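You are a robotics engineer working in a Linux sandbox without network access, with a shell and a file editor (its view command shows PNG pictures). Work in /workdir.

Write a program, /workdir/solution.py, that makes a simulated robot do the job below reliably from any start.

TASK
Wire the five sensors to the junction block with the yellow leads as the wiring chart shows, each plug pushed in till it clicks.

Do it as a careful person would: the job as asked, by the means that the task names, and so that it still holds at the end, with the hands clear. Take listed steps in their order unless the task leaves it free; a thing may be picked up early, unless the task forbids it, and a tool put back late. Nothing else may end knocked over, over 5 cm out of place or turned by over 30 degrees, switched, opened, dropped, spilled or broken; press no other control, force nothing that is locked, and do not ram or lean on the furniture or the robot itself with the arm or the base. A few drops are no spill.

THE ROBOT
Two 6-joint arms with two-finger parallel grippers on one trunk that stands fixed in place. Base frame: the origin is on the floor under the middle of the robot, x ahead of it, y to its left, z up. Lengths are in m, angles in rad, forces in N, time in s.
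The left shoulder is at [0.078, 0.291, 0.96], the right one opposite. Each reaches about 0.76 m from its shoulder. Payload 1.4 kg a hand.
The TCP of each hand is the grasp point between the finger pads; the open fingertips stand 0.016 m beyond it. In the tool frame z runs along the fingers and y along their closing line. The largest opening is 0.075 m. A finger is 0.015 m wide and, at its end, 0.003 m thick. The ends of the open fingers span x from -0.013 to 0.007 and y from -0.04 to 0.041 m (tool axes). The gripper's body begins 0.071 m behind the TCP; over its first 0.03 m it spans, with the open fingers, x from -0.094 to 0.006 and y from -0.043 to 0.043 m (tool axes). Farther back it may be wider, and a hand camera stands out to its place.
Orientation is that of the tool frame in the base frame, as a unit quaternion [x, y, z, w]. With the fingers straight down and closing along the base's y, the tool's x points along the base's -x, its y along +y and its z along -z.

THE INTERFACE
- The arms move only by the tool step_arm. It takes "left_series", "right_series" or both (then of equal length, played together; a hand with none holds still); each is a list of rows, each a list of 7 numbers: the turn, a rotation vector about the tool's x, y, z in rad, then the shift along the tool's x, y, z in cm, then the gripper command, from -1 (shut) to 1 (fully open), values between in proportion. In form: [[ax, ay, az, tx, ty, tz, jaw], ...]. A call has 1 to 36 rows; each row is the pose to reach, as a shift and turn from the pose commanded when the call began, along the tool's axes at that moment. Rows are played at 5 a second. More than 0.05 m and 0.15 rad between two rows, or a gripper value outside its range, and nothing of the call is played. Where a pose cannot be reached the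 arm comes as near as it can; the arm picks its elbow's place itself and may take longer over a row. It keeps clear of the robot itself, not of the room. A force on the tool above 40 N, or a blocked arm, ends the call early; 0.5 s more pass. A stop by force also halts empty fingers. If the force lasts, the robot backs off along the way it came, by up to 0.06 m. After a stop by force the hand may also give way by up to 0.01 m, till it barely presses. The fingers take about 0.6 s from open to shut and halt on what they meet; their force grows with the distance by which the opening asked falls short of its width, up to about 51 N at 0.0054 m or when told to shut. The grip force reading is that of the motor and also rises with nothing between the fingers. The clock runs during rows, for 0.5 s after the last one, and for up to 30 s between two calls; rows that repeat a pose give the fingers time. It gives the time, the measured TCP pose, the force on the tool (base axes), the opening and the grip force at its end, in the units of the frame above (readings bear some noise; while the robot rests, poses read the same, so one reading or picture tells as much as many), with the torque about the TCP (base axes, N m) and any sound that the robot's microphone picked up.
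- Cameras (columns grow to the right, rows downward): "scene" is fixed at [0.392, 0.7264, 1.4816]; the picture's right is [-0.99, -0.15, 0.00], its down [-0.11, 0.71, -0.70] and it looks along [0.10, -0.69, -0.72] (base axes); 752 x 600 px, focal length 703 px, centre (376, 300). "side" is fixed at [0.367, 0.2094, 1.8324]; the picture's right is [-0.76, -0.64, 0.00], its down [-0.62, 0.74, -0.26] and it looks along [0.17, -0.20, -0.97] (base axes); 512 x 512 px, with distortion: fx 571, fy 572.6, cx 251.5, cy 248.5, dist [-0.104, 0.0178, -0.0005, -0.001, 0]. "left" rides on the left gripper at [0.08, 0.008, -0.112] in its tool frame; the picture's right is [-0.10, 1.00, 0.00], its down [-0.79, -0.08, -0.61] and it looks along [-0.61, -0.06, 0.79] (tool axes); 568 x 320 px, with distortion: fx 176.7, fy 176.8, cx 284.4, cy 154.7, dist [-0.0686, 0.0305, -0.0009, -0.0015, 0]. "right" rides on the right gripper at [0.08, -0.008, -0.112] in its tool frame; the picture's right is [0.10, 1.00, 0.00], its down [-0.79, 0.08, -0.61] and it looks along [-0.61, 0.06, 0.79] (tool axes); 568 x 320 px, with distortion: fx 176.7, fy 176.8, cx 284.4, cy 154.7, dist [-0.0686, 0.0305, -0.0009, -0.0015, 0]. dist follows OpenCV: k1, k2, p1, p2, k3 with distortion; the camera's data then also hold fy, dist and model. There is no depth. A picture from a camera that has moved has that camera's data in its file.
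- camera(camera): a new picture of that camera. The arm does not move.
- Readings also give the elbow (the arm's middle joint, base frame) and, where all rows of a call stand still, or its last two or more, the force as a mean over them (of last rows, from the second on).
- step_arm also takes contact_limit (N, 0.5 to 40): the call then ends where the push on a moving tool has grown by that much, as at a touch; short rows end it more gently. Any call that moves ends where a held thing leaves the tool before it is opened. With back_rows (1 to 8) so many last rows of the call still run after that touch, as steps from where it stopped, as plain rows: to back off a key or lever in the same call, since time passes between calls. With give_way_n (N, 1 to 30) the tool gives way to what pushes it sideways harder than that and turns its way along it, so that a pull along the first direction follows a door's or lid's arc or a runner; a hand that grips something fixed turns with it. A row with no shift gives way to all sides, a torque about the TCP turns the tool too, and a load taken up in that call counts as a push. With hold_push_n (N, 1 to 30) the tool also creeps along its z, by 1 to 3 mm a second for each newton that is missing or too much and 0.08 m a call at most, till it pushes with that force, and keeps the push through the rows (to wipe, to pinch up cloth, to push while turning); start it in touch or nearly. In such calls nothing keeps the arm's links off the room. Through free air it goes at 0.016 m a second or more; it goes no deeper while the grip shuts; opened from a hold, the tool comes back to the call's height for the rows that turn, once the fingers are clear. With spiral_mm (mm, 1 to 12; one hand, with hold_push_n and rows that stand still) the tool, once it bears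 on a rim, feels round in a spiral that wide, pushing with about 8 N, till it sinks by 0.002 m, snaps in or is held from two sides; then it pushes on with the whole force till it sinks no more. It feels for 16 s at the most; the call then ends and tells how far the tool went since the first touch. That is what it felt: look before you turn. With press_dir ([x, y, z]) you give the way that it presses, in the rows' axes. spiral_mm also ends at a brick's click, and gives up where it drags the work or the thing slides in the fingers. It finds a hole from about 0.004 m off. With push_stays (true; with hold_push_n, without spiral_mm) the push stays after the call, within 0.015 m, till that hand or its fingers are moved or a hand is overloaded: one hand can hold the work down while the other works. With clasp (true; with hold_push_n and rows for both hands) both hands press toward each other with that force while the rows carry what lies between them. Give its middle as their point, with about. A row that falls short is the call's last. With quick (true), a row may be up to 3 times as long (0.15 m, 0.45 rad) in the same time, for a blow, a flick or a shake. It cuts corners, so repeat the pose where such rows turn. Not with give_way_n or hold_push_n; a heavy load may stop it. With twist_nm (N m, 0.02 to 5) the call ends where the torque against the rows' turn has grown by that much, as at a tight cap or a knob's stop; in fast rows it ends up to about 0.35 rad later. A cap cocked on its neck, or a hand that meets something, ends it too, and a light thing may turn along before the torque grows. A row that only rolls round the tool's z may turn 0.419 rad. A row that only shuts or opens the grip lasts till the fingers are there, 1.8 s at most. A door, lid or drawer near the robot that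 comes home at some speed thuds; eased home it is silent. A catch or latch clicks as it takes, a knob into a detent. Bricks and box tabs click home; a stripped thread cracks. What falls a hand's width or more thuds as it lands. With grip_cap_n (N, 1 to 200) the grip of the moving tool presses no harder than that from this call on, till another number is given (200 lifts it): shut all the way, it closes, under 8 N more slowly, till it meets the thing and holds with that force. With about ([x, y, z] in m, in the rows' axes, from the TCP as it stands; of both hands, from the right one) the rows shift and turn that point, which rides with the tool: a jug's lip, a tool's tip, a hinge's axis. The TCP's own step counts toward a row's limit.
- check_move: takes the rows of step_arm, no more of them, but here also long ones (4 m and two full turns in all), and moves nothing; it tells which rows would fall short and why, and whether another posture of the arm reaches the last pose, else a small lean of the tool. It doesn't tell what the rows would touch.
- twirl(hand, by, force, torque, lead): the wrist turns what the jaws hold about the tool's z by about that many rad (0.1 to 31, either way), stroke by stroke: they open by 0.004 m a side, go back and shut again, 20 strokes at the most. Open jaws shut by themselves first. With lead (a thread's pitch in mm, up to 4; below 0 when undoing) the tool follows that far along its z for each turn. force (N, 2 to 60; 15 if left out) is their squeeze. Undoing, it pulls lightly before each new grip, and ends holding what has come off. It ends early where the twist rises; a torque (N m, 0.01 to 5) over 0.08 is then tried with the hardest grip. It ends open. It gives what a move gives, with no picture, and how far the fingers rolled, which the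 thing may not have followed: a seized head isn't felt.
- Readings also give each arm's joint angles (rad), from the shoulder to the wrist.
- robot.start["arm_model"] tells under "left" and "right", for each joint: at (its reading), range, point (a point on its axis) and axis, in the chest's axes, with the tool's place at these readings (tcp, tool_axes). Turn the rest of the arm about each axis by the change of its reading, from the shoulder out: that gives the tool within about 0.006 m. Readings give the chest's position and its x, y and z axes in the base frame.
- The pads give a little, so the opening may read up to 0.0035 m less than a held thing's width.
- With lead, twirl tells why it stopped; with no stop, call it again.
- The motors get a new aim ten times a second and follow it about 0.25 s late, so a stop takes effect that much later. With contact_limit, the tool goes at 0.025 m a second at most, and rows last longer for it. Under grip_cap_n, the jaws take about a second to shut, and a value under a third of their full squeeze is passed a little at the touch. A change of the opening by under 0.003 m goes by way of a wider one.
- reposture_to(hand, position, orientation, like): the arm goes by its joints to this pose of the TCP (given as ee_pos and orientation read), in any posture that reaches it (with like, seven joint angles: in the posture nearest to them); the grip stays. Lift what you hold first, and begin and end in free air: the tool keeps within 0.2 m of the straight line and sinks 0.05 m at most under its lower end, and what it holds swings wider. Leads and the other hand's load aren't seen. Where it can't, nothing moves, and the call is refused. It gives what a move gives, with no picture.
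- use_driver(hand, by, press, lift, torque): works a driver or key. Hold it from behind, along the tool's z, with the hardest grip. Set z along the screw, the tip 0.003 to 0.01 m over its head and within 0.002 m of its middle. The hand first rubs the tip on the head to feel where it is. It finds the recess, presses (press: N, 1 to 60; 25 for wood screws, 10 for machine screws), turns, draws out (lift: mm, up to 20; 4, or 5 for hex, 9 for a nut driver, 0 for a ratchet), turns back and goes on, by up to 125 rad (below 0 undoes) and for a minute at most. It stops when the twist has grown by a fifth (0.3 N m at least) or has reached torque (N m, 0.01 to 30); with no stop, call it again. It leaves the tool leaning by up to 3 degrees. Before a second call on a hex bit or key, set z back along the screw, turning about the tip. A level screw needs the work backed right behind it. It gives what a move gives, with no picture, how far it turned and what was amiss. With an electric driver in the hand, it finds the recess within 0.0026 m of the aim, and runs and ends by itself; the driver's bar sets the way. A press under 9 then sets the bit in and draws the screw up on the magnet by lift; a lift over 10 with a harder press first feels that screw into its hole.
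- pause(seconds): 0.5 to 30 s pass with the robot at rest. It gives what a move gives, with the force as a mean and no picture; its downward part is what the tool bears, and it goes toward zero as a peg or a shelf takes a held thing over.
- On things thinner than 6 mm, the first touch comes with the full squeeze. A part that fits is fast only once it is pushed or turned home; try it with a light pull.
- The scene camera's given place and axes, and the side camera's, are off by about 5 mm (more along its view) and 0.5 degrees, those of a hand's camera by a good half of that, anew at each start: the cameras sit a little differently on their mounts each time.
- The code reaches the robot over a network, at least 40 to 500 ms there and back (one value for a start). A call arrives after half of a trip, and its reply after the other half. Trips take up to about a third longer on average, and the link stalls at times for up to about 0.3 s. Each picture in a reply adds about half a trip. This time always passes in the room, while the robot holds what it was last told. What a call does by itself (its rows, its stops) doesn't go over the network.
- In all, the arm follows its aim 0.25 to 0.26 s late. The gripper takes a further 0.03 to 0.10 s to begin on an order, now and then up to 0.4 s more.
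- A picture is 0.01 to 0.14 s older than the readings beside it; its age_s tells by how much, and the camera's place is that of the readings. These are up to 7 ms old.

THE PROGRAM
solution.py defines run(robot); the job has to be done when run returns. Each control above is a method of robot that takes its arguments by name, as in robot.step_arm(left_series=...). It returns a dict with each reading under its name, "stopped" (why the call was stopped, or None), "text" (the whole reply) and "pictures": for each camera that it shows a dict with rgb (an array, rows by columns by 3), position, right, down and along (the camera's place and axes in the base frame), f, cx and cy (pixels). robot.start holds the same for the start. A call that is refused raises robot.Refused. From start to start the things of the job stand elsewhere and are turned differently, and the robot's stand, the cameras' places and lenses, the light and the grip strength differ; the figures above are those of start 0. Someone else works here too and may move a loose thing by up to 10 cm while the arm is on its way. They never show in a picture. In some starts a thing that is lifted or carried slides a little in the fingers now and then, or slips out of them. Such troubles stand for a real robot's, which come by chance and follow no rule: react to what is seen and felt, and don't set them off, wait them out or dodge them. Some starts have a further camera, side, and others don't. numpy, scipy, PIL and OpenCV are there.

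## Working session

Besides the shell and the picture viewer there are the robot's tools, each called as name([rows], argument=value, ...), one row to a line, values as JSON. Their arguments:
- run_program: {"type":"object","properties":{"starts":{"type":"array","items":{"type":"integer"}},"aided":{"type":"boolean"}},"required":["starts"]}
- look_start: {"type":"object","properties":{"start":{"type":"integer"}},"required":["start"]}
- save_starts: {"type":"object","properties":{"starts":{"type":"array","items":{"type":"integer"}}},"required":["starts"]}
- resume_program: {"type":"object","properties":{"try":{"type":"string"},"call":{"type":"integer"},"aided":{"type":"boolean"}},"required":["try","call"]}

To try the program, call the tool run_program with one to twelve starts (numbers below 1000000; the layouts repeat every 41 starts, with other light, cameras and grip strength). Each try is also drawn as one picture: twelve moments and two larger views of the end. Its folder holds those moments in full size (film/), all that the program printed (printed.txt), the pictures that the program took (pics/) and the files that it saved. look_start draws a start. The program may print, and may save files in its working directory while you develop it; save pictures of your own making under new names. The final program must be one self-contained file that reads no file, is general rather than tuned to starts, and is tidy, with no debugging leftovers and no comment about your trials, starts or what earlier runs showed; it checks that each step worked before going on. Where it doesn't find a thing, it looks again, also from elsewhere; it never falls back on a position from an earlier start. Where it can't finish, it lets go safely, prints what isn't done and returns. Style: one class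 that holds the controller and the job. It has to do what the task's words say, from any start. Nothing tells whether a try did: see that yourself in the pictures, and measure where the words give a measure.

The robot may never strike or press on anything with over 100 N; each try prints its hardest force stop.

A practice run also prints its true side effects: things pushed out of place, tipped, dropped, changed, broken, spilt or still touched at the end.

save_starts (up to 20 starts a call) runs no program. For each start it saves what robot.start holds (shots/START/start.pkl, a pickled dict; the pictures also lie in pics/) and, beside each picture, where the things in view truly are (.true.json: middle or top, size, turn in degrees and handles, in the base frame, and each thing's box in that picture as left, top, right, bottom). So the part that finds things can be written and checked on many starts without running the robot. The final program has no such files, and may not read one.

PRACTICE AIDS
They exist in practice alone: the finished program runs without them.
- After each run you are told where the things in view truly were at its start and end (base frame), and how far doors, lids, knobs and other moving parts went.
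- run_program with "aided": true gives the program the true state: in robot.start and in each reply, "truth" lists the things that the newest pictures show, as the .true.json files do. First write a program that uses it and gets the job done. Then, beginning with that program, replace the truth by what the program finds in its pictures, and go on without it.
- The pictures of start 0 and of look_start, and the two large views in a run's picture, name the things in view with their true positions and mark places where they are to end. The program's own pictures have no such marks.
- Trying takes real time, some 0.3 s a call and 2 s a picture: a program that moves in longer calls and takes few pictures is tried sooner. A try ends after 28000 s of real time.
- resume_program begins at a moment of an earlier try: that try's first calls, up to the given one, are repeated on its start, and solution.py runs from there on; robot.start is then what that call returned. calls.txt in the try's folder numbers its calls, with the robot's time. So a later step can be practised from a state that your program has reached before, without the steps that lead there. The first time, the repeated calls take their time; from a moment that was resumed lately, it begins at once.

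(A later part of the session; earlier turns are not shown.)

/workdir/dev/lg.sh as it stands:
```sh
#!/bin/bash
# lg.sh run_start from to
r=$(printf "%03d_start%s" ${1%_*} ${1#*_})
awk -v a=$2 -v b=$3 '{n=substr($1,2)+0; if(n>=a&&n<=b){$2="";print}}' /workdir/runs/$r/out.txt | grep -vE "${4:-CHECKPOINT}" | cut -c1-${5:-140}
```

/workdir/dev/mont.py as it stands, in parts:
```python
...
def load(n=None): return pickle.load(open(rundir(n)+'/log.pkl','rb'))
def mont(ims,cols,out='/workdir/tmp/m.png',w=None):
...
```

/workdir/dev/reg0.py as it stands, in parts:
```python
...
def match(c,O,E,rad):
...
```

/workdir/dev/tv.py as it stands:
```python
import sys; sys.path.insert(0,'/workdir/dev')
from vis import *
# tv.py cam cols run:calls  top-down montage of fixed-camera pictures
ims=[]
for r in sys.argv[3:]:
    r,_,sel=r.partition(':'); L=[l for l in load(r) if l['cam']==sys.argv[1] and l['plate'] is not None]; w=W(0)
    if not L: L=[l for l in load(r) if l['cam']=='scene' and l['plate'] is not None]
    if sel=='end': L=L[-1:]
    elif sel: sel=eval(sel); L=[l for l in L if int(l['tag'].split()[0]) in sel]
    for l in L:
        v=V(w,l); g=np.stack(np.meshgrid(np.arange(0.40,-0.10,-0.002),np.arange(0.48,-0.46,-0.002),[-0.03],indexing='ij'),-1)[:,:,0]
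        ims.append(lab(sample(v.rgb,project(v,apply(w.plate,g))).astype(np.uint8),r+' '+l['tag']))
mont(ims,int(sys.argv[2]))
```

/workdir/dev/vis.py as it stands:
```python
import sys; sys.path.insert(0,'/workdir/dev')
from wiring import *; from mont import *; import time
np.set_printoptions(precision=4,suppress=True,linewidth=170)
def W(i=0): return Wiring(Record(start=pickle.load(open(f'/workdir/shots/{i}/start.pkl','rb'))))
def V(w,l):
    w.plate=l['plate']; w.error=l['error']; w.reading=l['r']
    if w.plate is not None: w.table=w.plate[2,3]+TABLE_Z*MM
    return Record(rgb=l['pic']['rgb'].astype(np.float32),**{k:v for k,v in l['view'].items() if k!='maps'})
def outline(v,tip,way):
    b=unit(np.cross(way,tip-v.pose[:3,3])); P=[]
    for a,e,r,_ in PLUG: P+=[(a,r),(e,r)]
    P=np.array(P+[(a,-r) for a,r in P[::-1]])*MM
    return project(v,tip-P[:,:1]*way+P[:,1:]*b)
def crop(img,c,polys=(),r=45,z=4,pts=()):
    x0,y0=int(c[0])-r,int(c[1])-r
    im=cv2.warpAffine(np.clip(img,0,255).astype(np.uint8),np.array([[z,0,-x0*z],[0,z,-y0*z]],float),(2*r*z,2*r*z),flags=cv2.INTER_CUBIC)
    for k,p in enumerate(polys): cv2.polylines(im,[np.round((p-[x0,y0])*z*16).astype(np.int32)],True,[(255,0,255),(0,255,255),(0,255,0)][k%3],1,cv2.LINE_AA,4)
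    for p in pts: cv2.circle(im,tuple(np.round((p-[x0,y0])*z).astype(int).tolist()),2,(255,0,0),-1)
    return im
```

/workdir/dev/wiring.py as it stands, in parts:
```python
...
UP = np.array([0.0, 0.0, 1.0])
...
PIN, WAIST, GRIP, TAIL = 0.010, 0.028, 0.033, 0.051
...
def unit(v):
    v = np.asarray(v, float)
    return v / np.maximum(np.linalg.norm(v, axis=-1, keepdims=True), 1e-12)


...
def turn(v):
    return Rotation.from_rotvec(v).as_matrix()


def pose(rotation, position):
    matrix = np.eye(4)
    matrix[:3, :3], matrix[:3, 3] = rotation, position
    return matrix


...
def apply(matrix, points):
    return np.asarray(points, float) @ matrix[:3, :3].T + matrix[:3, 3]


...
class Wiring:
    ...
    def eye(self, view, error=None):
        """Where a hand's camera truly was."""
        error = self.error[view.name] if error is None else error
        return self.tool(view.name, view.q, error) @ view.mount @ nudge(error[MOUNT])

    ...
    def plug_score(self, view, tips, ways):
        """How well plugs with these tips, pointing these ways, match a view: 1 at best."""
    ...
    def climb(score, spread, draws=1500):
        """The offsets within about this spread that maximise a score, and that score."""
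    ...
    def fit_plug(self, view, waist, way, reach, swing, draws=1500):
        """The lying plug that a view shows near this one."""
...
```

run_program(starts=[4,45,86,19,60,101], aided=true)

```text
start 4: the program ran to its end; ended at 211 s after 108 calls; force stops 1, the hardest at 40 N; side effects: none; picture: runs/036_start4/film.png
truly, at the start (base frame, m): sensor lead middle [0.488, 0.157, 0.743]; sensor plug middle [0.494, 0.43, 0.747], turned 6.0 degrees; sensor plug middle [0.486, -0.115, 0.747], turned 19.0 degrees; sensor lead middle [0.51, -0.017, 0.744]; sensor plug middle [0.463, 0.255, 0.747], turned -82.0 degrees; sensor plug middle [0.547, -0.291, 0.747], turned 8.0 degrees; sensor lead middle [0.581, 0.063, 0.743]; sensor plug middle [0.584, 0.341, 0.747], turned 0.0 degrees; sensor plug middle [0.578, -0.214, 0.747], turned 0.0 degrees; sensor lead middle [0.609, 0.152, 0.743]; sensor plug middle [0.623, 0.429, 0.747], turned -2.0 degrees; sensor plug middle [0.594, -0.124, 0.747], turned -3.0 degrees; sensor lead middle [0.676, 0.181, 0.745]; sensor plug middle [0.649, 0.457, 0.747], turned 6.0 degrees; sensor plug middle [0.699, -0.093, 0.747], turned -179.0 degrees; foot bush middle [0.397, -0.458, 0.755], turned 180.0 degrees
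truly, at the end (base frame, m): sensor lead middle [0.488, 0.157, 0.743]; sensor plug middle [0.494, 0.43, 0.747], turned 6.0 degrees; sensor plug middle [0.486, -0.115, 0.747], turned 19.0 degrees; sensor lead middle [0.51, -0.017, 0.744]; sensor plug middle [0.463, 0.255, 0.747], turned -82.0 degrees; sensor plug middle [0.547, -0.291, 0.747], turned 8.0 degrees; sensor lead middle [0.583, 0.063, 0.743]; sensor plug middle [0.584, 0.341, 0.747], turned -4.0 degrees; sensor plug middle [0.578, -0.214, 0.747], turned 3.0 degrees; sensor lead middle [0.609, 0.153, 0.743]; sensor plug middle [0.623, 0.429, 0.747], turned -2.0 degrees; sensor plug middle [0.594, -0.124, 0.747], turned -4.0 degrees; sensor lead middle [0.65, 0.172, 0.746]; sensor plug middle [0.656, 0.442, 0.747], turned 173.0 degrees; sensor plug middle [0.568, -0.034, 0.749], turned -178.0 degrees; foot bush middle [0.397, -0.503, 0.755], turned 180.0 degrees

start 45: the program ran to its end; ended at 252 s after 108 calls; force stops 1, the hardest at 40 N; side effects: none; picture: runs/036_start45/film.png
truly, at the start (base frame, m): sensor lead middle [0.488, 0.157, 0.743]; sensor plug middle [0.494, 0.43, 0.747], turned 6.0 degrees; sensor plug middle [0.486, -0.115, 0.747], turned 19.0 degrees; sensor lead middle [0.51, -0.017, 0.744]; sensor plug middle [0.463, 0.255, 0.747], turned -82.0 degrees; sensor plug middle [0.547, -0.291, 0.747], turned 8.0 degrees; sensor lead middle [0.581, 0.063, 0.743]; sensor plug middle [0.584, 0.341, 0.747], turned 0.0 degrees; sensor plug middle [0.578, -0.214, 0.747], turned 0.0 degrees; sensor lead middle [0.609, 0.152, 0.743]; sensor plug middle [0.623, 0.429, 0.747], turned -2.0 degrees; sensor plug middle [0.594, -0.124, 0.747], turned -3.0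 degrees; sensor lead middle [0.676, 0.181, 0.745]; sensor plug middle [0.649, 0.457, 0.747], turned 6.0 degrees; sensor plug middle [0.699, -0.093, 0.747], turned -179.0 degrees; foot bush middle [0.397, -0.458, 0.755], turned 180.0 degrees
truly, at the end (base frame, m): sensor lead middle [0.488, 0.157, 0.743]; sensor plug middle [0.494, 0.43, 0.747], turned 6.0 degrees; sensor plug middle [0.486, -0.115, 0.747], turned 19.0 degrees; sensor lead middle [0.51, -0.017, 0.744]; sensor plug middle [0.463, 0.255, 0.747], turned -82.0 degrees; sensor plug middle [0.547, -0.291, 0.747], turned 8.0 degrees; sensor lead middle [0.581, 0.063, 0.743]; sensor plug middle [0.584, 0.341, 0.747], turned 0.0 degrees; sensor plug middle [0.578, -0.214, 0.747], turned 0.0 degrees; sensor lead middle [0.609, 0.152, 0.743]; sensor plug middle [0.623, 0.429, 0.747], turned -2.0 degrees; sensor plug middle [0.594, -0.124, 0.747], turned -3.0 degrees; sensor lead middle [0.676, 0.181, 0.745]; sensor plug middle [0.649, 0.457, 0.747], turned 6.0 degrees; sensor plug middle [0.7, -0.093, 0.747], turned 180.0 degrees; foot bush middle [0.397, -0.503, 0.755], turned 180.0 degrees

start 86: the program ran to its end; ended at 272 s after 182 calls; force stops 0; side effects: none; picture: runs/036_start86/film.png
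truly, at the start (base frame, m): sensor lead middle [0.488, 0.157, 0.743]; sensor plug middle [0.494, 0.43, 0.747], turned 6.0 degrees; sensor plug middle [0.486, -0.115, 0.747], turned 19.0 degrees; sensor lead middle [0.51, -0.017, 0.744]; sensor plug middle [0.463, 0.255, 0.747], turned -82.0 degrees; sensor plug middle [0.547, -0.291, 0.747], turned 8.0 degrees; sensor lead middle [0.581, 0.063, 0.743]; sensor plug middle [0.584, 0.341, 0.747], turned 0.0 degrees; sensor plug middle [0.578, -0.214, 0.747], turned 0.0 degrees; sensor lead middle [0.609, 0.152, 0.743]; sensor plug middle [0.623, 0.429, 0.747], turned -2.0 degrees; sensor plug middle [0.594, -0.124, 0.747], turned -3.0 degrees; sensor lead middle [0.676, 0.181, 0.745]; sensor plug middle [0.649, 0.457, 0.747], turned 6.0 degrees; sensor plug middle [0.699, -0.093, 0.747], turned -179.0 degrees; foot bush middle [0.397, -0.458, 0.755], turned 180.0 degrees
truly, at the end (base frame, m): sensor lead middle [0.488, 0.157, 0.743]; sensor plug middle [0.494, 0.43, 0.747], turned 5.0 degrees; sensor plug middle [0.486, -0.115, 0.747], turned 19.0 degrees; sensor lead middle [0.51, -0.017, 0.744]; sensor plug middle [0.463, 0.255, 0.747], turned -79.0 degrees; sensor plug middle [0.547, -0.291, 0.747], turned 11.0 degrees; sensor lead middle [0.581, 0.063, 0.743]; sensor plug middle [0.584, 0.341, 0.747], turned 1.0 degrees; sensor plug middle [0.578, -0.214, 0.747], turned -2.0 degrees; sensor lead middle [0.608, 0.151, 0.743]; sensor plug middle [0.623, 0.429, 0.747], turned 10.0 degrees; sensor plug middle [0.589, -0.126, 0.747], turned 9.0 degrees; sensor lead middle [0.635, 0.195, 0.744]; sensor plug middle [0.656, 0.464, 0.747], turned 4.0 degrees; sensor plug middle [0.518, 0.022, 0.751], turned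 -101.0 degrees; foot bush middle [0.397, -0.503, 0.755], turned 180.0 degrees

start 19: the program ran to its end; ended at 350 s after 203 calls; force stops 0; side effects: none; picture: runs/036_start19/film.png
truly, at the start (base frame, m): sensor lead middle [0.392, -0.011, 0.745]; sensor plug middle [0.375, 0.264, 0.747], turned -177.0 degrees; sensor plug middle [0.393, -0.288, 0.747], turned -3.0 degrees; sensor lead middle [0.401, 0.063, 0.745]; sensor plug middle [0.396, 0.34, 0.747], turned -175.0 degrees; sensor plug middle [0.383, -0.213, 0.747], turned -13.0 degrees; sensor lead middle [0.466, 0.097, 0.743]; sensor plug middle [0.436, 0.372, 0.747], turned 7.0 degrees; sensor plug middle [0.496, -0.179, 0.747], turned 7.0 degrees; sensor lead middle [0.424, -0.032, 0.743]; sensor plug middle [0.41, 0.245, 0.747], turned 6.0 degrees; sensor plug middle [0.438, -0.309, 0.747], turned 4.0 degrees; sensor lead middle [0.594, 0.073, 0.744]; sensor plug middle [0.642, 0.346, 0.747], turned -12.0 degrees; sensor plug middle [0.547, -0.2, 0.747], turned 171.0 degrees; wiring chart middle [0.678, 0.006, 0.873], turned -92.0 degrees
truly, at the end (base frame, m): sensor lead middle [0.392, -0.011, 0.745]; sensor plug middle [0.375, 0.264, 0.747], turned -177.0 degrees; sensor plug middle [0.393, -0.288, 0.747], turned -3.0 degrees; sensor lead middle [0.401, 0.063, 0.745]; sensor plug middle [0.396, 0.34, 0.747], turned -175.0 degrees; sensor plug middle [0.383, -0.213, 0.747], turned -13.0 degrees; sensor lead middle [0.466, 0.102, 0.743]; sensor plug middle [0.436, 0.378, 0.747], turned 22.0 degrees; sensor plug middle [0.495, -0.174, 0.747], turned 13.0 degrees; sensor lead middle [0.424, -0.032, 0.743]; sensor plug middle [0.41, 0.245, 0.747], turned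 6.0 degrees; sensor plug middle [0.438, -0.309, 0.747], turned 4.0 degrees; sensor lead middle [0.549, 0.099, 0.753]; sensor plug middle [0.453, 0.252, 0.752], turned -74.0 degrees; sensor plug middle [0.521, -0.139, 0.747], turned 6.0 degrees; foot bush middle [0.297, -0.558, 0.755], turned 180.0 degrees

start 60: the program ran to its end; ended at 476 s after 314 calls; force stops 0; side effects: none; picture: runs/036_start60/film.png
truly, at the start (base frame, m): sensor lead middle [0.392, -0.011, 0.745]; sensor plug middle [0.375, 0.264, 0.747], turned -177.0 degrees; sensor plug middle [0.393, -0.288, 0.747], turned -3.0 degrees; sensor lead middle [0.401, 0.063, 0.745]; sensor plug middle [0.396, 0.34, 0.747], turned -175.0 degrees; sensor plug middle [0.383, -0.213, 0.747], turned -13.0 degrees; sensor lead middle [0.466, 0.097, 0.743]; sensor plug middle [0.436, 0.372, 0.747], turned 7.0 degrees; sensor plug middle [0.496, -0.179, 0.747], turned 7.0 degrees; sensor lead middle [0.424, -0.032, 0.743]; sensor plug middle [0.41, 0.245, 0.747], turned 6.0 degrees; sensor plug middle [0.438, -0.309, 0.747], turned 4.0 degrees; sensor lead middle [0.594, 0.073, 0.744]; sensor plug middle [0.642, 0.346, 0.747], turned -12.0 degrees; sensor plug middle [0.547, -0.2, 0.747], turned 171.0 degrees; foot bush middle [0.297, -0.558, 0.755], turned 180.0 degrees
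truly, at the end (base frame, m): sensor lead middle [0.391, -0.011, 0.744]; sensor plug middle [0.369, 0.264, 0.747], turned 150.0 degrees; sensor plug middle [0.387, -0.287, 0.747], turned 2.0 degrees; sensor lead middle [0.401, 0.063, 0.745]; sensor plug middle [0.396, 0.34, 0.747], turned -175.0 degrees; sensor plug middle [0.383, -0.213, 0.747], turned -12.0 degrees; sensor lead middle [0.471, 0.101, 0.743]; sensor plug middle [0.435, 0.375, 0.747], turned 14.0 degrees; sensor plug middle [0.495, -0.175, 0.747], turned 9.0 degrees; sensor lead middle [0.424, -0.032, 0.743]; sensor plug middle [0.41, 0.245, 0.747], turned 13.0 degrees; sensor plug middle [0.438, -0.309, 0.747], turned 7.0 degrees; sensor lead middle [0.493, 0.019, 0.758]; sensor plug middle [0.377, 0.124, 0.747], turned 31.0 degrees; sensor plug middle [0.554, -0.179, 0.747], turned -165.0 degrees; foot bush middle [0.297, -0.558, 0.755], turned 180.0 degrees

start 101: the program ran to its end; ended at 330 s after 213 calls; force stops 0; side effects: none; picture: runs/036_start101/film.png
truly, at the start (base frame, m): sensor lead middle [0.392, -0.011, 0.745]; sensor plug middle [0.375, 0.264, 0.747], turned -177.0 degrees; sensor plug middle [0.393, -0.288, 0.747], turned -3.0 degrees; sensor lead middle [0.401, 0.063, 0.745]; sensor plug middle [0.396, 0.34, 0.747], turned -175.0 degrees; sensor plug middle [0.383, -0.213, 0.747], turned -13.0 degrees; sensor lead middle [0.466, 0.097, 0.743]; sensor plug middle [0.436, 0.372, 0.747], turned 7.0 degrees; sensor plug middle [0.496, -0.179, 0.747], turned 7.0 degrees; sensor lead middle [0.424, -0.032, 0.743]; sensor plug middle [0.41, 0.245, 0.747], turned 6.0 degrees; sensor plug middle [0.438, -0.309, 0.747], turned 4.0 degrees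; sensor lead middle [0.594, 0.073, 0.744]; sensor plug middle [0.642, 0.346, 0.747], turned -12.0 degrees; sensor plug middle [0.547, -0.2, 0.747], turned 171.0 degrees; wiring chart middle [0.678, 0.006, 0.873], turned -92.0 degrees
truly, at the end (base frame, m): sensor lead middle [0.392, -0.011, 0.745]; sensor plug middle [0.375, 0.264, 0.747], turned -177.0 degrees; sensor plug middle [0.393, -0.288, 0.747], turned -3.0 degrees; sensor lead middle [0.401, 0.063, 0.745]; sensor plug middle [0.396, 0.34, 0.747], turned -175.0 degrees; sensor plug middle [0.383, -0.213, 0.747], turned -13.0 degrees; sensor lead middle [0.465, 0.101, 0.743]; sensor plug middle [0.435, 0.377, 0.747], turned 11.0 degrees; sensor plug middle [0.495, -0.174, 0.747], turned 12.0 degrees; sensor lead middle [0.424, -0.032, 0.743]; sensor plug middle [0.41, 0.245, 0.747], turned 6.0 degrees; sensor plug middle [0.438, -0.309, 0.747], turned 4.0 degrees; sensor lead middle [0.55, 0.056, 0.744]; sensor plug middle [0.476, 0.21, 0.747], turned 64.0 degrees; sensor plug middle [0.528, -0.19, 0.747], turned 15.0 degrees; foot bush middle [0.297, -0.558, 0.755], turned 180.0 degrees
```

```bash
cd /workdir; for r in 36_19 36_60 36_101 36_4 36_45 36_86; do echo == $r; dev/lg.sh $r 27 400 'CHECKPOINT|calibrate|look|pick fit|landed|gentle|survey|stretch|chart' 130 | awk '/follow/{f=$0;next}/ peel /{a=b;b=c;c=$0;next}{if(c){print a;print b;print c;print f};c="";print}END{print f}' | head -22; done
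```

```text
== 36_19
[28  FREE [ 0.3269 0.3496 -0.0255] [0.1524 0.9883 0. ] left ((0.0), 0, (-0.26), (0.39))
[38  shut 0.0128 45.3 [3.1 0.1 0.3] [ 0.2 -0.6 -0.1]
[39  plan pull [0. 0.3 0. 0.0594 0.0289]
[39  draw [-0.9213 0.3887 0. ] 0.1337 True
[70  peel 9.5 [-4.6 3. 1.3] [ 1.5 -5.2 -4.6] [ 5.6 -2.7 -2.7] 0.0128 [0.1524 0.1081]
[74  peel 11.0 [-5.4 3.2 1.4] [ 2.3 -6.2 -4.4] [ 4.9 -1.6 -2.6] 0.0128 [0.16 0.1251]
[78  peel 12.5 [-4.2 2.7 1.4] [ 4.4 -9.1 -4.8] [ 4.6 -4.1 -3. ] 0.0128 [0.16 0.1422]
[78  follow [-12. -2. 78.] 0.65
[79  >> step_arm stopped in row 3 (right hand): the arm was blocked (hand on something outside); the commanded pose is now the mea
[74  peel 11.0 [-5.4 3.2 1.4] [ 2.3 -6.2 -4.4] [ 4.9 -1.6 -2.6] 0.0128 [0.16 0.1251]

[83  peel 14.0 [ 6.6 -0.7 -1.2] [ 3.1 -1.1 1.7] [-1.2 0.3 -0.3] 0.0128 [0. 0.]
[85  follow [-12. -1. 79.] 0.65
[85  peeled 0.1231 0.1252
[98  FREE [ 0.1514 0.2865 -0.0255] [-0.9324 0.3613 0. ] left ((0.0), 0, (0.0), (0.0))
[108  shut 0.0131 50.6 [-0.7 0.1 -1. ] [-0.1 0.4 -0.2]
[109  plan pull [ 0. 0.3 -0.6 0.0501 0.0612]
[109  draw [-0.9213 0.3887 0. ] 0.1082 True
[168  peel 20.0 [-17.5 3.9 -4.3] [ 18.2 -25.8 -7. ] [ 5.6 -2.7 -2.9] 0.0131 [0.16 0.16]
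[172  peel 21.5 [-17.7 4.1 -4.3] [ 19.5 -27.7 -7.6] [ 5.7 -2. -3.7] 0.0131 [0.16 0.16]
[176  peel 23.0 [-18.8 5.1 -4.3] [ 21.8 -29.3 -7.7] [ 4.4 -1.6 -2.8] 0.0131 [0.16 0.16]
[178  follow [ -7. -13. 139.] 0.65
== 36_60
[28  FREE [ 0.3293 0.3469 -0.0255] [0.1863 0.9825 0. ] left ((0.0), 0, (-0.26), (0.39))
[39  shut 0.0129 44.1 [ 0. 0.9 -0.4] [ 0.2 -0.2 -0.1]
[40  plan pull [ 0. 0.3 -0.3 0.057 0.0504]
[40  draw [-0.9894 0.1453 0. ] 0.129 True
[99  peel 20.0 [-7.4 0.6 -0.8] [ 12.7 -12.6 -1.3] [ 3.4 -2.2 -2. ] 0.0129 [0.16 0.16]
[103  peel 21.5 [-7.4 0.3 -0.8] [ 13.1 -12.6 -0.5] [ 5.8 -1. -2.7] 0.0129 [0.16 0.16]
[107  peel 23.0 [-7.4 0.1 -0.9] [ 13.3 -12.9 -0.4] [ 5.2 -1. -1.6] 0.0129 [0.16 0.16]
[109  follow [ -6. -13. 107.] 0.62
[109  peeled 0.134 0.1137
[122  FREE [ 0.1497 0.2496 -0.0255] [-0.979 0.2037 0. ] left ((0.0), 0, (0.0), (0.0))
[130  shut 0.0129 33.2 [-0.8 -0.9 1.5] [-0.7 0.1 -0.2]
[131  plan pull [ 0. 0.6 -0.6 0.0432 0.0371]
[131  draw [-0.9894 0.1453 0. ] 0.1159 True
[190  peel 20.0 [-15.8 -0.8 -6.9] [ 20.7 -17.7 2.4] [ 7.2 -0.8 -3.2] 0.0125 [0.16 0.16]
[194  peel 21.5 [-15.9 -0.8 -6.9] [ 21.4 -18.2 3.6] [ 7.4 -1.7 -3.4] 0.0125 [0.16 0.16]
[198  peel 23.0 [-15.9 -0.8 -6.8] [ 21.3 -18.3 2.6] [ 7.7 -1.9 -3.8] 0.0125 [0.16 0.16]
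[200  follow [ 29. -50. 232.] 0.64
[200  peeled 0.159 0.1266
[213  FREE [ 0.1382 0.2059 -0.0255] [-0.9898 -0.1425 0. ] left ((0.0), 0, (0.0), (0.0))
[223  shut 0.0129 46.5 [-1.9 -0.7 2.2] [-0.2 0.6 -0.2]
[224  plan pull [ 0. 0.3 -0.6 0.0477 0.0462]
[224  draw [-0.9894 0.1453 0. ] 0.1372 True
== 36_101
[28  FREE [ 0.3282 0.35 -0.0255] [0.1536 0.9881 0. ] left ((0.0), 0, (-0.26), (0.39))
[41  shut 0.0129 56.1 [0.4 0.6 0.8] [ 0.2 -0.2 -0.2]
[42  plan pull [0. 0.3 0. 0.0472 0.0405]
[42  draw [-0.9902 0.1394 0. ] 0.1322 True
[77  peel 11.0 [-7. 0.9 1.7] [ 4.3 -1.7 0.9] [ 7. -1.5 -3.4] 0.0129 [0.16 0.1098]
[81  peel 12.5 [-6.7 0.9 1.5] [ 4.5 -2.9 0.4] [ 3.3 -1.5 -4.2] 0.0129 [0.16 0.1247]
[85  peel 14.0 [-5.8 0.4 1.4] [ 6.8 -5.8 -0.9] [ 3. -1.4 -4.6] 0.0129 [0.16 0.1397]
[85  follow [-13. -9. 80.] 0.71
[86  >> step_arm stopped in row 2 (right hand): the arm was blocked (hand on something outside); the commanded pose is now the mea
[81  peel 12.5 [-6.7 0.9 1.5] [ 4.5 -2.9 0.4] [ 3.3 -1.5 -4.2] 0.0129 [0.16 0.1247]

[90  peel 15.5 [ 3.8 -0.3 -0.7] [5.3 3. 7.7] [-1.8 -0.5 -0.6] 0.0129 [0. 0.]
[92  follow [-13. -8. 81.] 0.7
[92  peeled 0.1251 0.1225
[105  FREE [ 0.1588 0.2609 -0.0255] [-0.9985 -0.055 0. ] left ((0.0), 0, (0.0), (0.0))
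[113  high [ 0.3 -0.1 5.2] [-0. -0.2 -0.1]
[118  shut 0.0125 55.9 [2.5 0.3 1.5] [-0. -0.5 -0. ]
[119  plan pull [ 0. 0.6 -0.6 0.036 0.0535]
[119  draw [-0.9902 0.1394 0. ] 0.0951 True
[178  peel 20.0 [-17.8 -6.3 -3.3] [ 16.6 -16.7 -1.6] [ 7.8 -0.2 -4.3] 0.0125 [0.16 0.16]
[182  peel 21.5 [-19.6 -6.2 -4.3] [ 16.5 -16.8 -1.6] [ 5.7 -0.6 -3.2] 0.0125 [0.16 0.16]
[186  peel 23.0 [-22.2 -7.8 -4. ] [ 19. -19.6 -1.7] [ 3.8 -2.2 -3.5] 0.0125 [0.16 0.16]
== 36_4
[27  FREE [ 0.285 -0.1753 -0.0255] [-0.004 -1. 0. ] right ((-0.25), -0.8, (0.38), (1.7411059388817844))
[36  shut 0.013 53.0 [ 0.2 0.8 -4.4] [-0. -0.5 -0. ]
[37  plan pull [ 0. 0. -0.6 0.9548 0.0266]
[37  draw [-0.6973 -0.7168 0. ] 0.1001 False
[46  FREE [ 0.2594 -0.1699 -0.0255] [-0.3261 -0.9454 0. ] right ((0.0), -0.55, (0.26), (0.9400000000000001))
[55  shut 0.0127 52.4 [ 2.5 1.6 -3.9] [-0.1 -0.6 0.1]
[56  plan pull [ 0. -0.6 -0.6 0.0265 0.0358]
[56  draw [-0.9185 -0.3954 0. ] 0.1002 True
[86  peel 12.5 [-6.8 -2.2 -4.2] [ 9.7 29.9 -1.8] [-0.9 1.8 -2.4] 0.0127 [0.1292 0.107 ]
[89  peel 14.0 [-9.9 -3.9 -4.8] [12.5 40.8 -4. ] [ 0.7 2.9 -2.3] 0.0127 [0.1447 0.1198]
[92  peel 15.5 [-29. -8.4 -8.6] [ 23.3 69.4 -11.1] [ 4.3 0.8 -1.8] 0.0127 [0.16 0.1326]
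[93  follow [ 32. 32. -97.] 0.68
[93  peeled 0.1739 0.1143
[95  >> step_arm stopped in row 3 (left hand): the force on the tool passed its limit at 40 N (the readings are from after the sto
[108  follow [ 44. 44. -91.] 0.77
== 36_45
[27  FREE [ 0.2849 -0.1831 -0.0255] [ 0.0346 -0.9994 0. ] right ((-0.25), -0.8, (0.38), (1.7411059388817844))
[35  shut 0.0105 21.1 [ 1.1 -0.6 -1.4] [ 0.1 -0.3 -0.2]
[41  FREE [ 0.2817 -0.1811 -0.0255] [ 0.0044 -1. 0. ] right ((-0.25), -0.55, (0.38), (1.4911059388817844))
[47  >> step_arm stopped in row 2 (right hand): the force on the tool passed its limit at 40 N (the readings are from after the st
[53  high [2.9 3.4 6. ] [ 0.5 -1.4 0.1]
[58  shut 0.0065 0.1 [3.2 0.9 6.9] [ 0.4 -1. 0. ]
[64  FREE [ 0.2879 -0.1808 -0.0255] [ 0.0139 -0.9999 0. ] right ((-0.25), -0.8, (0.38), (1.7411059388817844))
[71  high [ 3.5 4.9 11.7] [ 0.9 -1.7 0.4]
[76  shut 0.0073 0.0 [ 5.5 2.7 11.3] [ 0.7 -2. 0.3]
[82  FREE [ 0.2831 -0.1796 -0.0255] [-0.0013 -1. 0. ] right ((-0.25), -0.8, (0.38), (1.7411059388817844))
[88  high [2.6 1.7 2.7] [ 0.7 -1. 0.2]
[93  shut 0.0065 0.1 [2.7 2.5 7.4] [ 0.5 -1.1 0.5]
[99  FREE [ 0.2835 -0.179 -0.0255] [ 0.0061 -1. 0. ] right ((-0.25), -0.55, (0.38), (1.4911059388817844))
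[108  follow [ 2. -4. -6.] 0.77
== 36_86
[28  FREE [ 0.2872 -0.1854 -0.0255] [ 0.0542 -0.9985 0. ] right ((-0.25), -0.8, (0.38), (1.7411059388817844))
[38  shut 0.0122 31.9 [ 2.2 1.7 -1.6] [ 0.4 -0.6 0.5]
[39  plan pull [ 0. 0.3 -0.3 0.9584 0.0098]
[39  draw [-0.6969 -0.7172 0. ] 0.1055 False
[50  FREE [ 0.2146 -0.1585 -0.0255] [-0.7293 -0.6842 0. ] right ((0.0), -0.55, (0.0), (0.55))
[60  shut 0.0128 52.5 [ 3.6 2. -4. ] [ 0.5 -0.6 -0.1]
[61  plan pull [ 0. -0.6 -0.6 0.0074 0.0488]
[61  draw [-0.9894 -0.1453 0. ] 0.0872 True
[120  peel 20.0 [-6.4 5. 0.8] [ 8. 13.9 -0.2] [12.4 4. -6.8] 0.0128 [0.1569 0.1247]
[124  peel 21.5 [-7. 5.6 1.4] [ 7.9 14.2 -0.2] [ 9.7 3.9 -7.2] 0.0128 [0.16 0.134]
[128  peel 23.0 [-7.4 6.9 3.1] [ 8.1 14.6 0. ] [ 9. 2.1 -6.5] 0.0128 [0.16 0.1434]
[130  follow [ -5. 5. -71.] 0.67
[130  peeled 0.1164 0.1016
[143  FREE [ 0.1795 -0.1117 -0.0255] [-0.9748 -0.223 0. ] right ((0.0), -0.55, (0.0), (0.55))
[154  shut 0.0122 33.0 [ 1.1 0.3 -1.4] [ 0.3 -0.4 -0.1]
[155  plan pull [ 0. -0.6 -0.6 0.0176 0.0466]
[155  draw [-0.9894 -0.1453 0. ] 0.1182 True
[182  follow [ 31. 37. -171.] 0.69
```

```bash
cd /workdir; python dev/tv.py side 3 36_19:end 36_60:end 36_101:end 36_4:end '36_4:[92]' 36_86:end '36_60:[121,122,212,213]' '36_86:[142,143]'
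```

```text
(no output)
```

View /workdir/tmp/m.png

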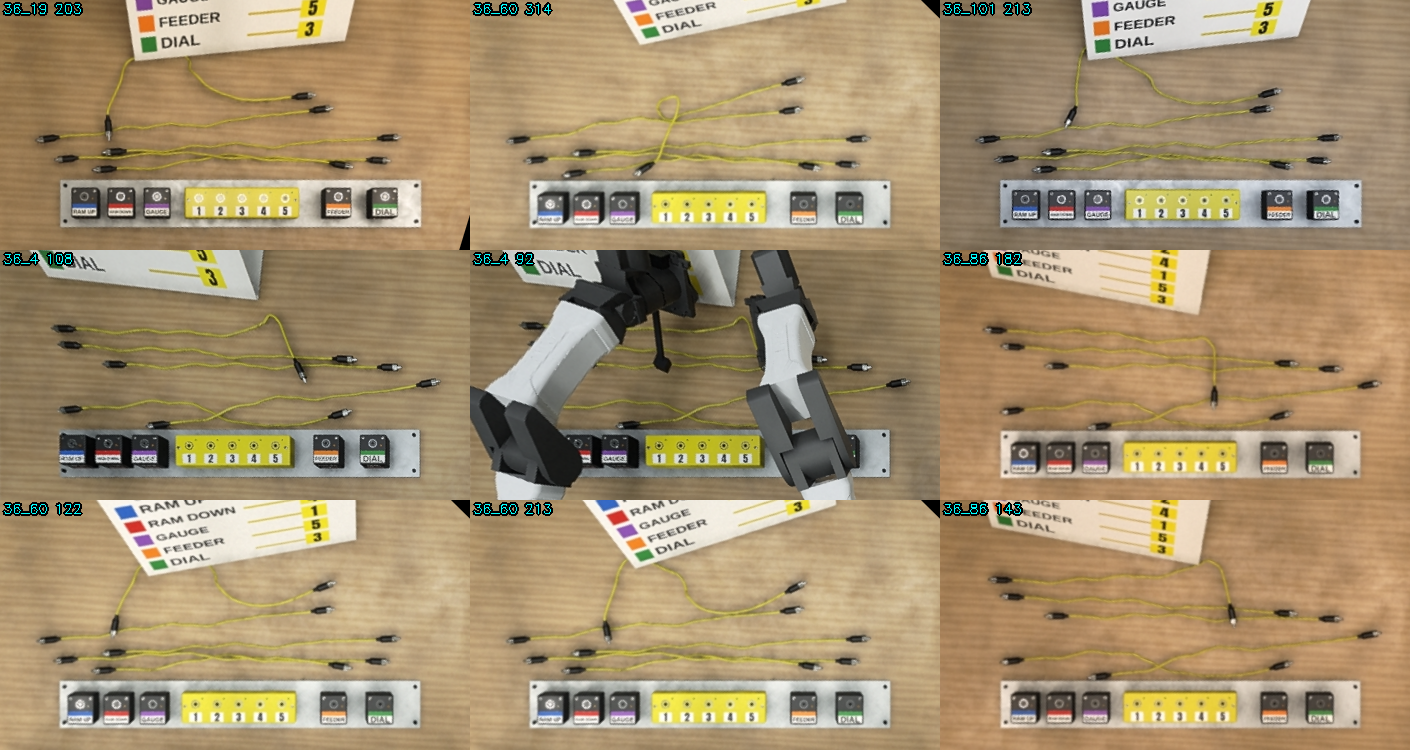

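```bash
cd /workdir; dev/lg.sh 36_45 41 76 'CHECKPOINT' 150; grep -E '^ *(4[4-8]) ' runs/036_start45/calls.txt | cut -c1-200; ls runs/036_start45/film; python - <<'E'
import sys; sys.path.insert(0,'dev')
from vis import *
L=[l for l in load('36_45') if l['cam']=='right' and int(l['tag'].split()[0]) in (29,31,43,45,68)]
ims=[lab(l['pic']['rgb'].copy(),l['tag']) for l in L[1:]]
mont(ims,2)
E
```

```text
[41  follow [ 2. -5. -6.] 0.77
[41  FREE [ 0.2817 -0.1811 -0.0255] [ 0.0044 -1. 0. ] right ((-0.25), -0.55, (0.38), (1.4911059388817844))
[43  look right False [ 4. 17.] [-0. 0. -0.] [0. 0. 0.]
[43  pick fit [ 0.2864 -0.1771 -0.0255] [ 0.0148 -0.9999 0. ] 0.6709
[45  look right False [0. 3.] [-0. 0. 0.1] [0. 0. 0.]
[45  pick fit [ 0.2883 -0.1798 -0.0255] [ 0.0139 -0.9999 0. ] 0.6584
[47  >> step_arm stopped in row 2 (right hand): the force on the tool passed its limit at 40 N (the readings are from after the stop); the commanded p
[53  high [2.9 3.4 6. ] [ 0.5 -1.4 0.1]
[56  landed [1.7 0.7 4.1] [ 0.4 -1.2 0.1] [-5.7 -1.9 0.9]
[57  gentle 0.0065 [3.3 1. 7.1] [ 0.5 -1.1 0.1]
[58  shut 0.0065 0.1 [3.2 0.9 6.9] [ 0.4 -1. 0. ]
[63  survey 1 sure 2s
[64  follow [ 2. -5. -6.] 0.77
[64  FREE [ 0.2879 -0.1808 -0.0255] [ 0.0139 -0.9999 0. ] right ((-0.25), -0.8, (0.38), (1.7411059388817844))
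[66  look right False [0. 7.] [-0. -0. 0.] [0. 0. 0.]
[66  pick fit [ 0.2863 -0.1791 -0.0255] [-0.0076 -1. 0. ] 0.7358
[68  look right False [0. 0.] [-0. -0. 0.] [0. 0. 0.]
[68  pick fit [ 0.2812 -0.1848 -0.0255] [-0.0013 -1. 0. ] 0.628
[71  high [ 3.5 4.9 11.7] [ 0.9 -1.7 0.4]
[74  landed [ 5. 2.2 13.3] [ 0.9 -1.9 0.3] [-3.1 -0.8 2. ]
[75  gentle 0.0073 [ 5.4 2.7 11.4] [ 0.7 -2. 0.3]
[76  shut 0.0073 0.0 [ 5.5 2.7 11.3] [ 0.7 -2. 0.3]
44 120.6 s step_arm
45 120.9 s camera
46 122.8 s step_arm
47 123.9 s step_arm
48 124.8 s reposture_to
00_0s.png
01_20s.png
02_44s.png
03_77s.png
04_98s.png
05_118s.png
06_141s.png
07_166s.png
08_192s.png
09_229s.png
10_249s.png
11_252s.png
```

View /workdir/tmp/m.png

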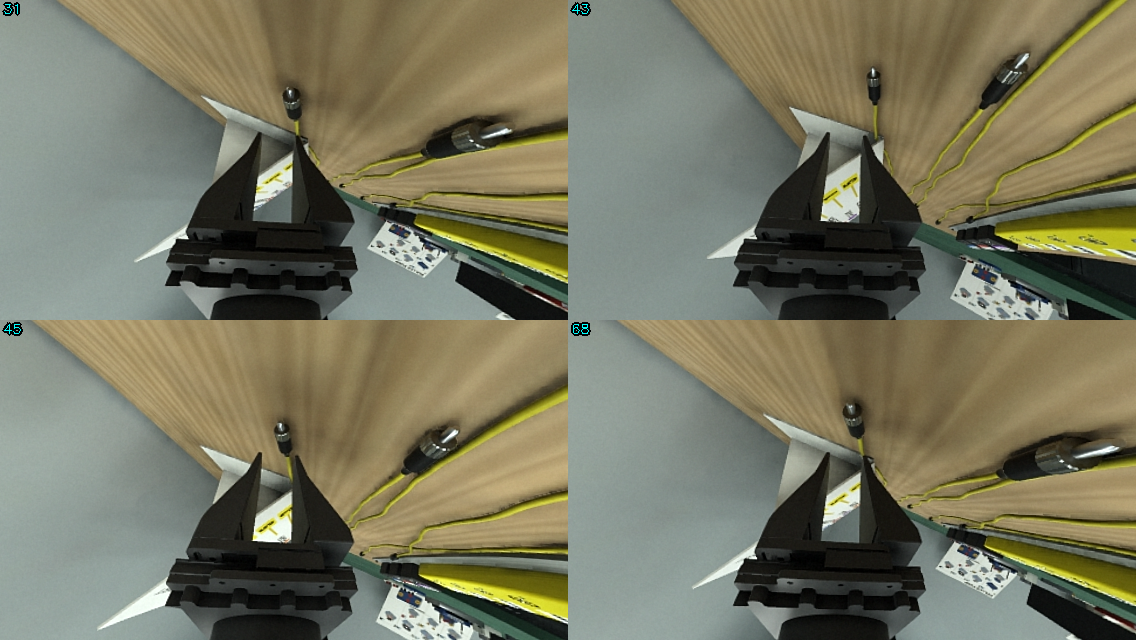

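```bash
cd /workdir; cat > dev/t31.py <<'E'
import sys,re; sys.path.insert(0,'/workdir/dev')
from vis import *
w=W(0)
for d in sorted(glob.glob('/workdir/runs/03[2-6]_start*')):
    r=d.split('/')[-1]; r=f'{int(r[:3])}_{r.split("start")[1]}'
    T=open(d+'/out.txt').read().split('\n'); L=None; fits=[]; land=None
    for l in T:
        m=re.match(r'\[(\d+) \d+s\] (pick fit|high|landed|shut|FREE)(.*)',l)
        if not m: continue
        nums=[float(x) for x in re.findall(r'-?\d+\.\d*',m[3])]
        if m[2]=='FREE': fits=[]; land=None
        elif m[2]=='pick fit': fits.append((int(m[1]),np.array(nums)))
        elif m[2] in('high','landed') and land is None: land=nums[2]
        elif m[2]=='shut' and len(fits)>=2:
            L=L or {int(l['tag'].split()[0]):l for l in load(r)}
            (a,fa),(b,fb)=fits[-2:]; fits=[]
            va,vb=V(w,L[a]),V(w,L[b]); w.fixed_at[vb.name]=vb.q
            if vb.fixed and np.random.rand()<0.6: land=None; continue
            va.pose=w.eye(va); waist=apply(w.plate,fb[:3]); way=unit(fb[3:6])
            s=w.fit_plug(vb,waist,way,0.014,0.3,3000); ray=unit(s.waist-vb.pose[:3,3]); dz=0 if vb.fixed else (ray*(ray@(apply(w.plate,fa[:3])-s.waist)))[2]
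            out=[]
            for vs in ([vb],[va,vb]):
                def score(o):
                    ws=s.waist+o[:,:3]*[1,1,0]+o[:,3:]*ray/ray[2]; ways=turn(o[:,:3]*UP)@s.way
                    return np.mean([w.plug_score(v,ws+WAIST*ways,ways) for v in vs],0)
                o,mm=w.climb(score,[0.002,0.002,0.1,0.015],3000); out+=[f'{1000*o[3]:5.1f} m{mm:.2f}']
            print(r,b,int(va.fixed),int(vb.fixed),f'rayz {ray[2]:.2f} land {land:5.1f} prefix {land+1000*dz:5.1f} | one',out[0],'two',out[1],'o',nums[0]); land=None
E
python dev/t31.py
```

```text
32_15 32 0 0 rayz -0.41 land  -2.2 prefix  -4.6 | one -10.5 m0.67 two  -5.8 m0.63 o 0.0074
32_15 47 0 0 rayz -0.37 land   1.4 prefix  -1.1 | one -10.6 m0.71 two  -6.3 m0.65 o 0.0067
32_15 61 0 0 rayz -0.37 land   1.2 prefix  -0.5 | one  -8.9 m0.73 two  -4.6 m0.66 o 0.0083
32_15 77 0 0 rayz -0.35 land   2.0 prefix   0.7 | one -10.5 m0.73 two  -3.2 m0.63 o 0.008
32_15 93 0 0 rayz -0.33 land   1.4 prefix  -1.2 | one -12.6 m0.66 two  -5.8 m0.60 o 0.0083
32_15 108 0 0 rayz -0.35 land   1.6 prefix   0.4 | one  -8.1 m0.74 two  -3.3 m0.66 o 0.007
32_17 41 0 0 rayz -0.87 land  -4.6 prefix  -4.9 | one   6.6 m0.67 two   7.9 m0.69 o 0.0124
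32_19 33 0 0 rayz -0.88 land   0.5 prefix   0.6 | one  11.0 m0.67 two   7.8 m0.68 o 0.0128
32_4 31 0 0 rayz -0.37 land  -3.4 prefix  -3.6 | one   4.9 m0.62 two  -4.8 m0.57 o 0.0127
32_4 48 0 0 rayz -0.55 land  -4.8 prefix  -5.5 | one   8.1 m0.66 two   2.3 m0.65 o 0.0122
32_45 31 0 0 rayz -0.37 land  -2.7 prefix  -2.9 | one   4.6 m0.65 two  -5.5 m0.54 o 0.013
32_45 50 0 0 rayz -0.54 land  -6.1 prefix  -7.5 | one   7.6 m0.70 two   3.3 m0.60 o 0.0123
32_45 81 1 0 rayz -0.74 land  -4.2 prefix  -4.3 | one   2.5 m0.44 two   7.1 m0.47 o 0.0125
32_56 32 0 0 rayz -0.40 land  -1.1 prefix  -4.1 | one -18.5 m0.63 two  -8.4 m0.62 o 0.0067
32_56 51 0 0 rayz -0.38 land   2.8 prefix  -0.2 | one -17.9 m0.55 two  -8.7 m0.58 o 0.0074
32_56 71 0 0 rayz -0.44 land   0.4 prefix  -2.2 | one  -9.2 m0.73 two  -7.4 m0.70 o 0.0069
32_56 87 0 0 rayz -0.34 land  -1.7 prefix  -3.8 | one  -9.2 m0.67 two  -5.5 m0.67 o 0.0077
32_56 103 0 0 rayz -0.37 land  -1.8 prefix  -5.2 | one -10.9 m0.64 two  -9.8 m0.64 o 0.0085
32_56 121 0 0 rayz -0.42 land   2.7 prefix  -0.9 | one -10.1 m0.71 two  -7.9 m0.67 o 0.007
32_60 33 0 0 rayz -0.86 land   9.0 prefix   9.0 | one  15.3 m0.49 two  10.5 m0.53 o 0.0073
32_60 52 0 0 rayz -0.84 land   0.6 prefix   0.7 | one  15.8 m0.48 two  10.7 m0.55 o 0.0129
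33_15 32 0 0 rayz -0.40 land  -1.5 prefix  -1.3 | one  -8.7 m0.70 two  -4.0 m0.66 o 0.0067
33_15 54 0 0 rayz -0.39 land   0.9 prefix   1.0 | one  -5.1 m0.68 two  -2.3 m0.65 o 0.0067
33_19 33 0 0 rayz -0.88 land   0.3 prefix   0.2 | one   5.6 m0.62 two   4.1 m0.64 o 0.0131
33_19 173 0 0 rayz -0.86 land  11.3 prefix  10.7 | one   8.7 m0.54 two   5.0 m0.56 o 0.007
33_4 31 0 0 rayz -0.39 land  -2.8 prefix  -2.8 | one   5.3 m0.63 two  -3.3 m0.61 o 0.0081
33_4 54 0 0 rayz -0.42 land  -1.5 prefix  -2.2 | one   0.2 m0.65 two  -3.0 m0.62 o 0.0122
33_45 31 0 0 rayz -0.35 land  -4.4 prefix  -6.5 | one   2.4 m0.61 two  -5.6 m0.57 o 0.0132
33_56 32 0 0 rayz -0.37 land  -1.6 prefix  -1.0 | one -10.7 m0.60 two  -1.8 m0.61 o 0.0122
33_60 33 0 0 rayz -0.86 land   0.4 prefix   0.4 | one   8.9 m0.51 two  12.2 m0.54 o 0.0129
34_15 33 1 0 rayz -0.88 land  -2.8 prefix  -3.7 | one   8.9 m0.63 two   6.2 m0.61 o 0.0125
34_19 33 1 0 rayz -0.86 land  -1.7 prefix  -1.6 | one   1.0 m0.72 two   0.2 m0.69 o 0.0128
34_4 32 0 0 rayz -0.85 land  -5.3 prefix  -5.8 | one   9.8 m0.55 two   0.3 m0.51 o 0.013
34_45 32 0 0 rayz -0.85 land  -1.5 prefix  -3.0 | one  10.1 m0.60 two  -9.0 m0.56 o 0.013
34_60 33 1 0 rayz -0.86 land  -2.2 prefix  -2.3 | one   8.1 m0.64 two   2.8 m0.66 o 0.0129
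35_15 33 1 0 rayz -0.88 land  -1.6 prefix  -2.4 | one   8.1 m0.64 two   1.2 m0.61 o 0.0125
35_15 122 1 0 rayz -0.85 land  -1.9 prefix  -2.5 | one  19.4 m0.52 two  -1.7 m0.52 o 0.0125
35_15 222 0 0 rayz -0.89 land  -2.4 prefix  -2.3 | one  11.3 m0.59 two   8.7 m0.59 o 0.0125
35_15 326 0 0 rayz -0.85 land  -3.7 prefix  -3.6 | one   8.4 m0.56 two   6.2 m0.62 o 0.0125
35_15 444 0 0 rayz -0.91 land  -2.4 prefix  -3.3 | one   5.2 m0.67 two  11.6 m0.62 o 0.0122
35_15 576 0 0 rayz -0.97 land  -2.6 prefix  -2.4 | one  17.8 m0.47 two  14.8 m0.53 o 0.0125
35_17 41 0 0 rayz -0.87 land  -3.1 prefix  -3.5 | one   7.2 m0.61 two   6.0 m0.64 o 0.0124
35_19 33 0 0 rayz -0.88 land   1.8 prefix   1.0 | one   8.8 m0.67 two   3.0 m0.66 o 0.0128
35_19 156 1 1 rayz -0.85 land   2.2 prefix   2.2 | one   8.8 m0.54 two   3.7 m0.56 o 0.008
35_4 32 1 0 rayz -0.85 land  -4.9 prefix  -5.1 | one   9.3 m0.52 two  -1.8 m0.52 o 0.0127
35_4 107 1 0 rayz -0.85 land  -3.2 prefix  -4.6 | one  11.4 m0.51 two   9.9 m0.53 o 0.0122
35_4 197 1 0 rayz -0.86 land  -2.9 prefix  -3.7 | one  13.3 m0.52 two   8.9 m0.54 o 0.013
35_4 274 0 0 rayz -0.82 land  -3.0 prefix  -3.8 | one   6.9 m0.57 two  -1.1 m0.54 o 0.013
35_45 33 0 0 rayz -0.85 land   7.8 prefix   6.6 | one   5.1 m0.61 two  -9.7 m0.54 o 0.013
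35_45 156 1 0 rayz -0.81 land   6.3 prefix   6.1 | one   0.7 m0.69 two   0.2 m0.68 o 0.0085
35_45 178 1 0 rayz -0.80 land  -2.4 prefix  -2.4 | one   6.4 m0.66 two   5.4 m0.67 o 0.013
35_56 32 1 1 rayz -0.88 land  -2.7 prefix  -2.7 | one   2.0 m0.66 two  -2.9 m0.64 o 0.0125
35_56 219 1 0 rayz -0.90 land  -2.4 prefix  -3.1 | one  -3.0 m0.67 two  -2.4 m0.66 o 0.0125
35_56 326 0 0 rayz -0.83 land  -3.9 prefix  -3.6 | one   8.6 m0.57 two   6.5 m0.62 o 0.0131
35_56 439 0 0 rayz -0.89 land  -2.6 prefix  -2.4 | one  -1.7 m0.70 two   2.4 m0.67 o 0.0123
35_56 538 0 0 rayz -0.87 land  -4.3 prefix  -4.0 | one   9.2 m0.66 two   7.5 m0.66 o 0.0125
35_56 647 1 0 rayz -0.84 land  -3.8 prefix  -3.4 | one   9.8 m0.59 two   9.9 m0.60 o 0.013
35_60 33 0 0 rayz -0.87 land   0.3 prefix   0.1 | one  14.7 m0.54 two   6.4 m0.55 o 0.0129
35_60 96 0 0 rayz -0.75 land  19.3 prefix  20.1 | one  17.5 m0.74 two   7.3 m0.61 o 0.0089
35_60 119 0 0 rayz -0.84 land  22.2 prefix  20.8 | one  15.2 m0.71 two  17.5 m0.49 o 0.0083
35_60 142 0 0 rayz -0.80 land  17.6 prefix  17.9 | one  18.6 m0.73 two   7.7 m0.57 o 0.0083
35_60 165 0 0 rayz -0.76 land  15.6 prefix  16.8 | one  17.2 m0.73 two   7.5 m0.59 o 0.0086
35_60 188 0 0 rayz -0.84 land  16.8 prefix  16.7 | one  17.0 m0.74 two  -0.7 m0.47 o 0.0073
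35_60 211 0 0 rayz -0.80 land  17.6 prefix  17.5 | one  15.1 m0.75 two  13.3 m0.56 o 0.0076
35_60 234 0 0 rayz -0.75 land  12.6 prefix  14.0 | one  16.0 m0.72 two   7.5 m0.53 o 0.0069
36_101 33 0 0 rayz -0.86 land   1.9 prefix   1.6 | one  11.1 m0.48 two   9.5 m0.52 o 0.0129
36_101 109 0 0 rayz -0.84 land   5.2 prefix   5.3 | one   6.0 m0.64 two   7.6 m0.66 o 0.0125
36_19 33 0 0 rayz -0.88 land   1.1 prefix   0.9 | one   8.1 m0.66 two   7.3 m0.67 o 0.0128
36_19 102 0 0 rayz -0.85 land  -1.0 prefix  -0.8 | one   6.0 m0.67 two   4.0 m0.67 o 0.0131
36_4 31 0 0 rayz -0.39 land  -2.9 prefix  -2.5 | one   5.6 m0.63 two  -3.1 m0.58 o 0.013
36_4 50 0 0 rayz -0.53 land  -3.3 prefix  -3.3 | one   3.8 m0.68 two   1.9 m0.68 o 0.0127
36_45 31 0 0 rayz -0.37 land  -0.4 prefix  -5.4 | one   1.7 m0.62 two -10.0 m0.53 o 0.0105
36_45 45 0 0 rayz -0.50 land   6.0 prefix   5.2 | one   1.7 m0.66 two   7.6 m0.59 o 0.0065
36_45 68 0 0 rayz -0.37 land  11.7 prefix   9.3 | one   0.6 m0.63 two  -6.7 m0.56 o 0.0073
36_45 86 0 0 rayz -0.37 land   2.7 prefix  -1.2 | one   1.3 m0.61 two  -5.8 m0.57 o 0.0065
36_60 33 0 0 rayz -0.87 land   0.7 prefix   0.4 | one  11.9 m0.51 two   5.1 m0.53 o 0.0129
36_60 126 0 0 rayz -0.84 land   1.9 prefix   2.3 | one  15.4 m0.71 two  15.8 m0.74 o 0.0129
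36_60 217 0 0 rayz -0.89 land   2.3 prefix   2.8 | one  13.2 m0.72 two  13.2 m0.68 o 0.0129
36_60 244 0 0 rayz -0.87 land  -2.0 prefix  -1.0 | one  15.6 m0.73 two  13.7 m0.72 o 0.0132
36_86 32 0 0 rayz -0.37 land  -2.9 prefix  -6.0 | one  -0.8 m0.55 two  -8.3 m0.56 o 0.0122
36_86 54 0 0 rayz -0.55 land  -4.0 prefix  -6.9 | one   8.3 m0.55 two  -1.3 m0.56 o 0.0128
36_86 147 0 0 rayz -0.59 land  -0.1 prefix   0.9 | one  13.0 m0.61 two   7.0 m0.63 o 0.0122
```

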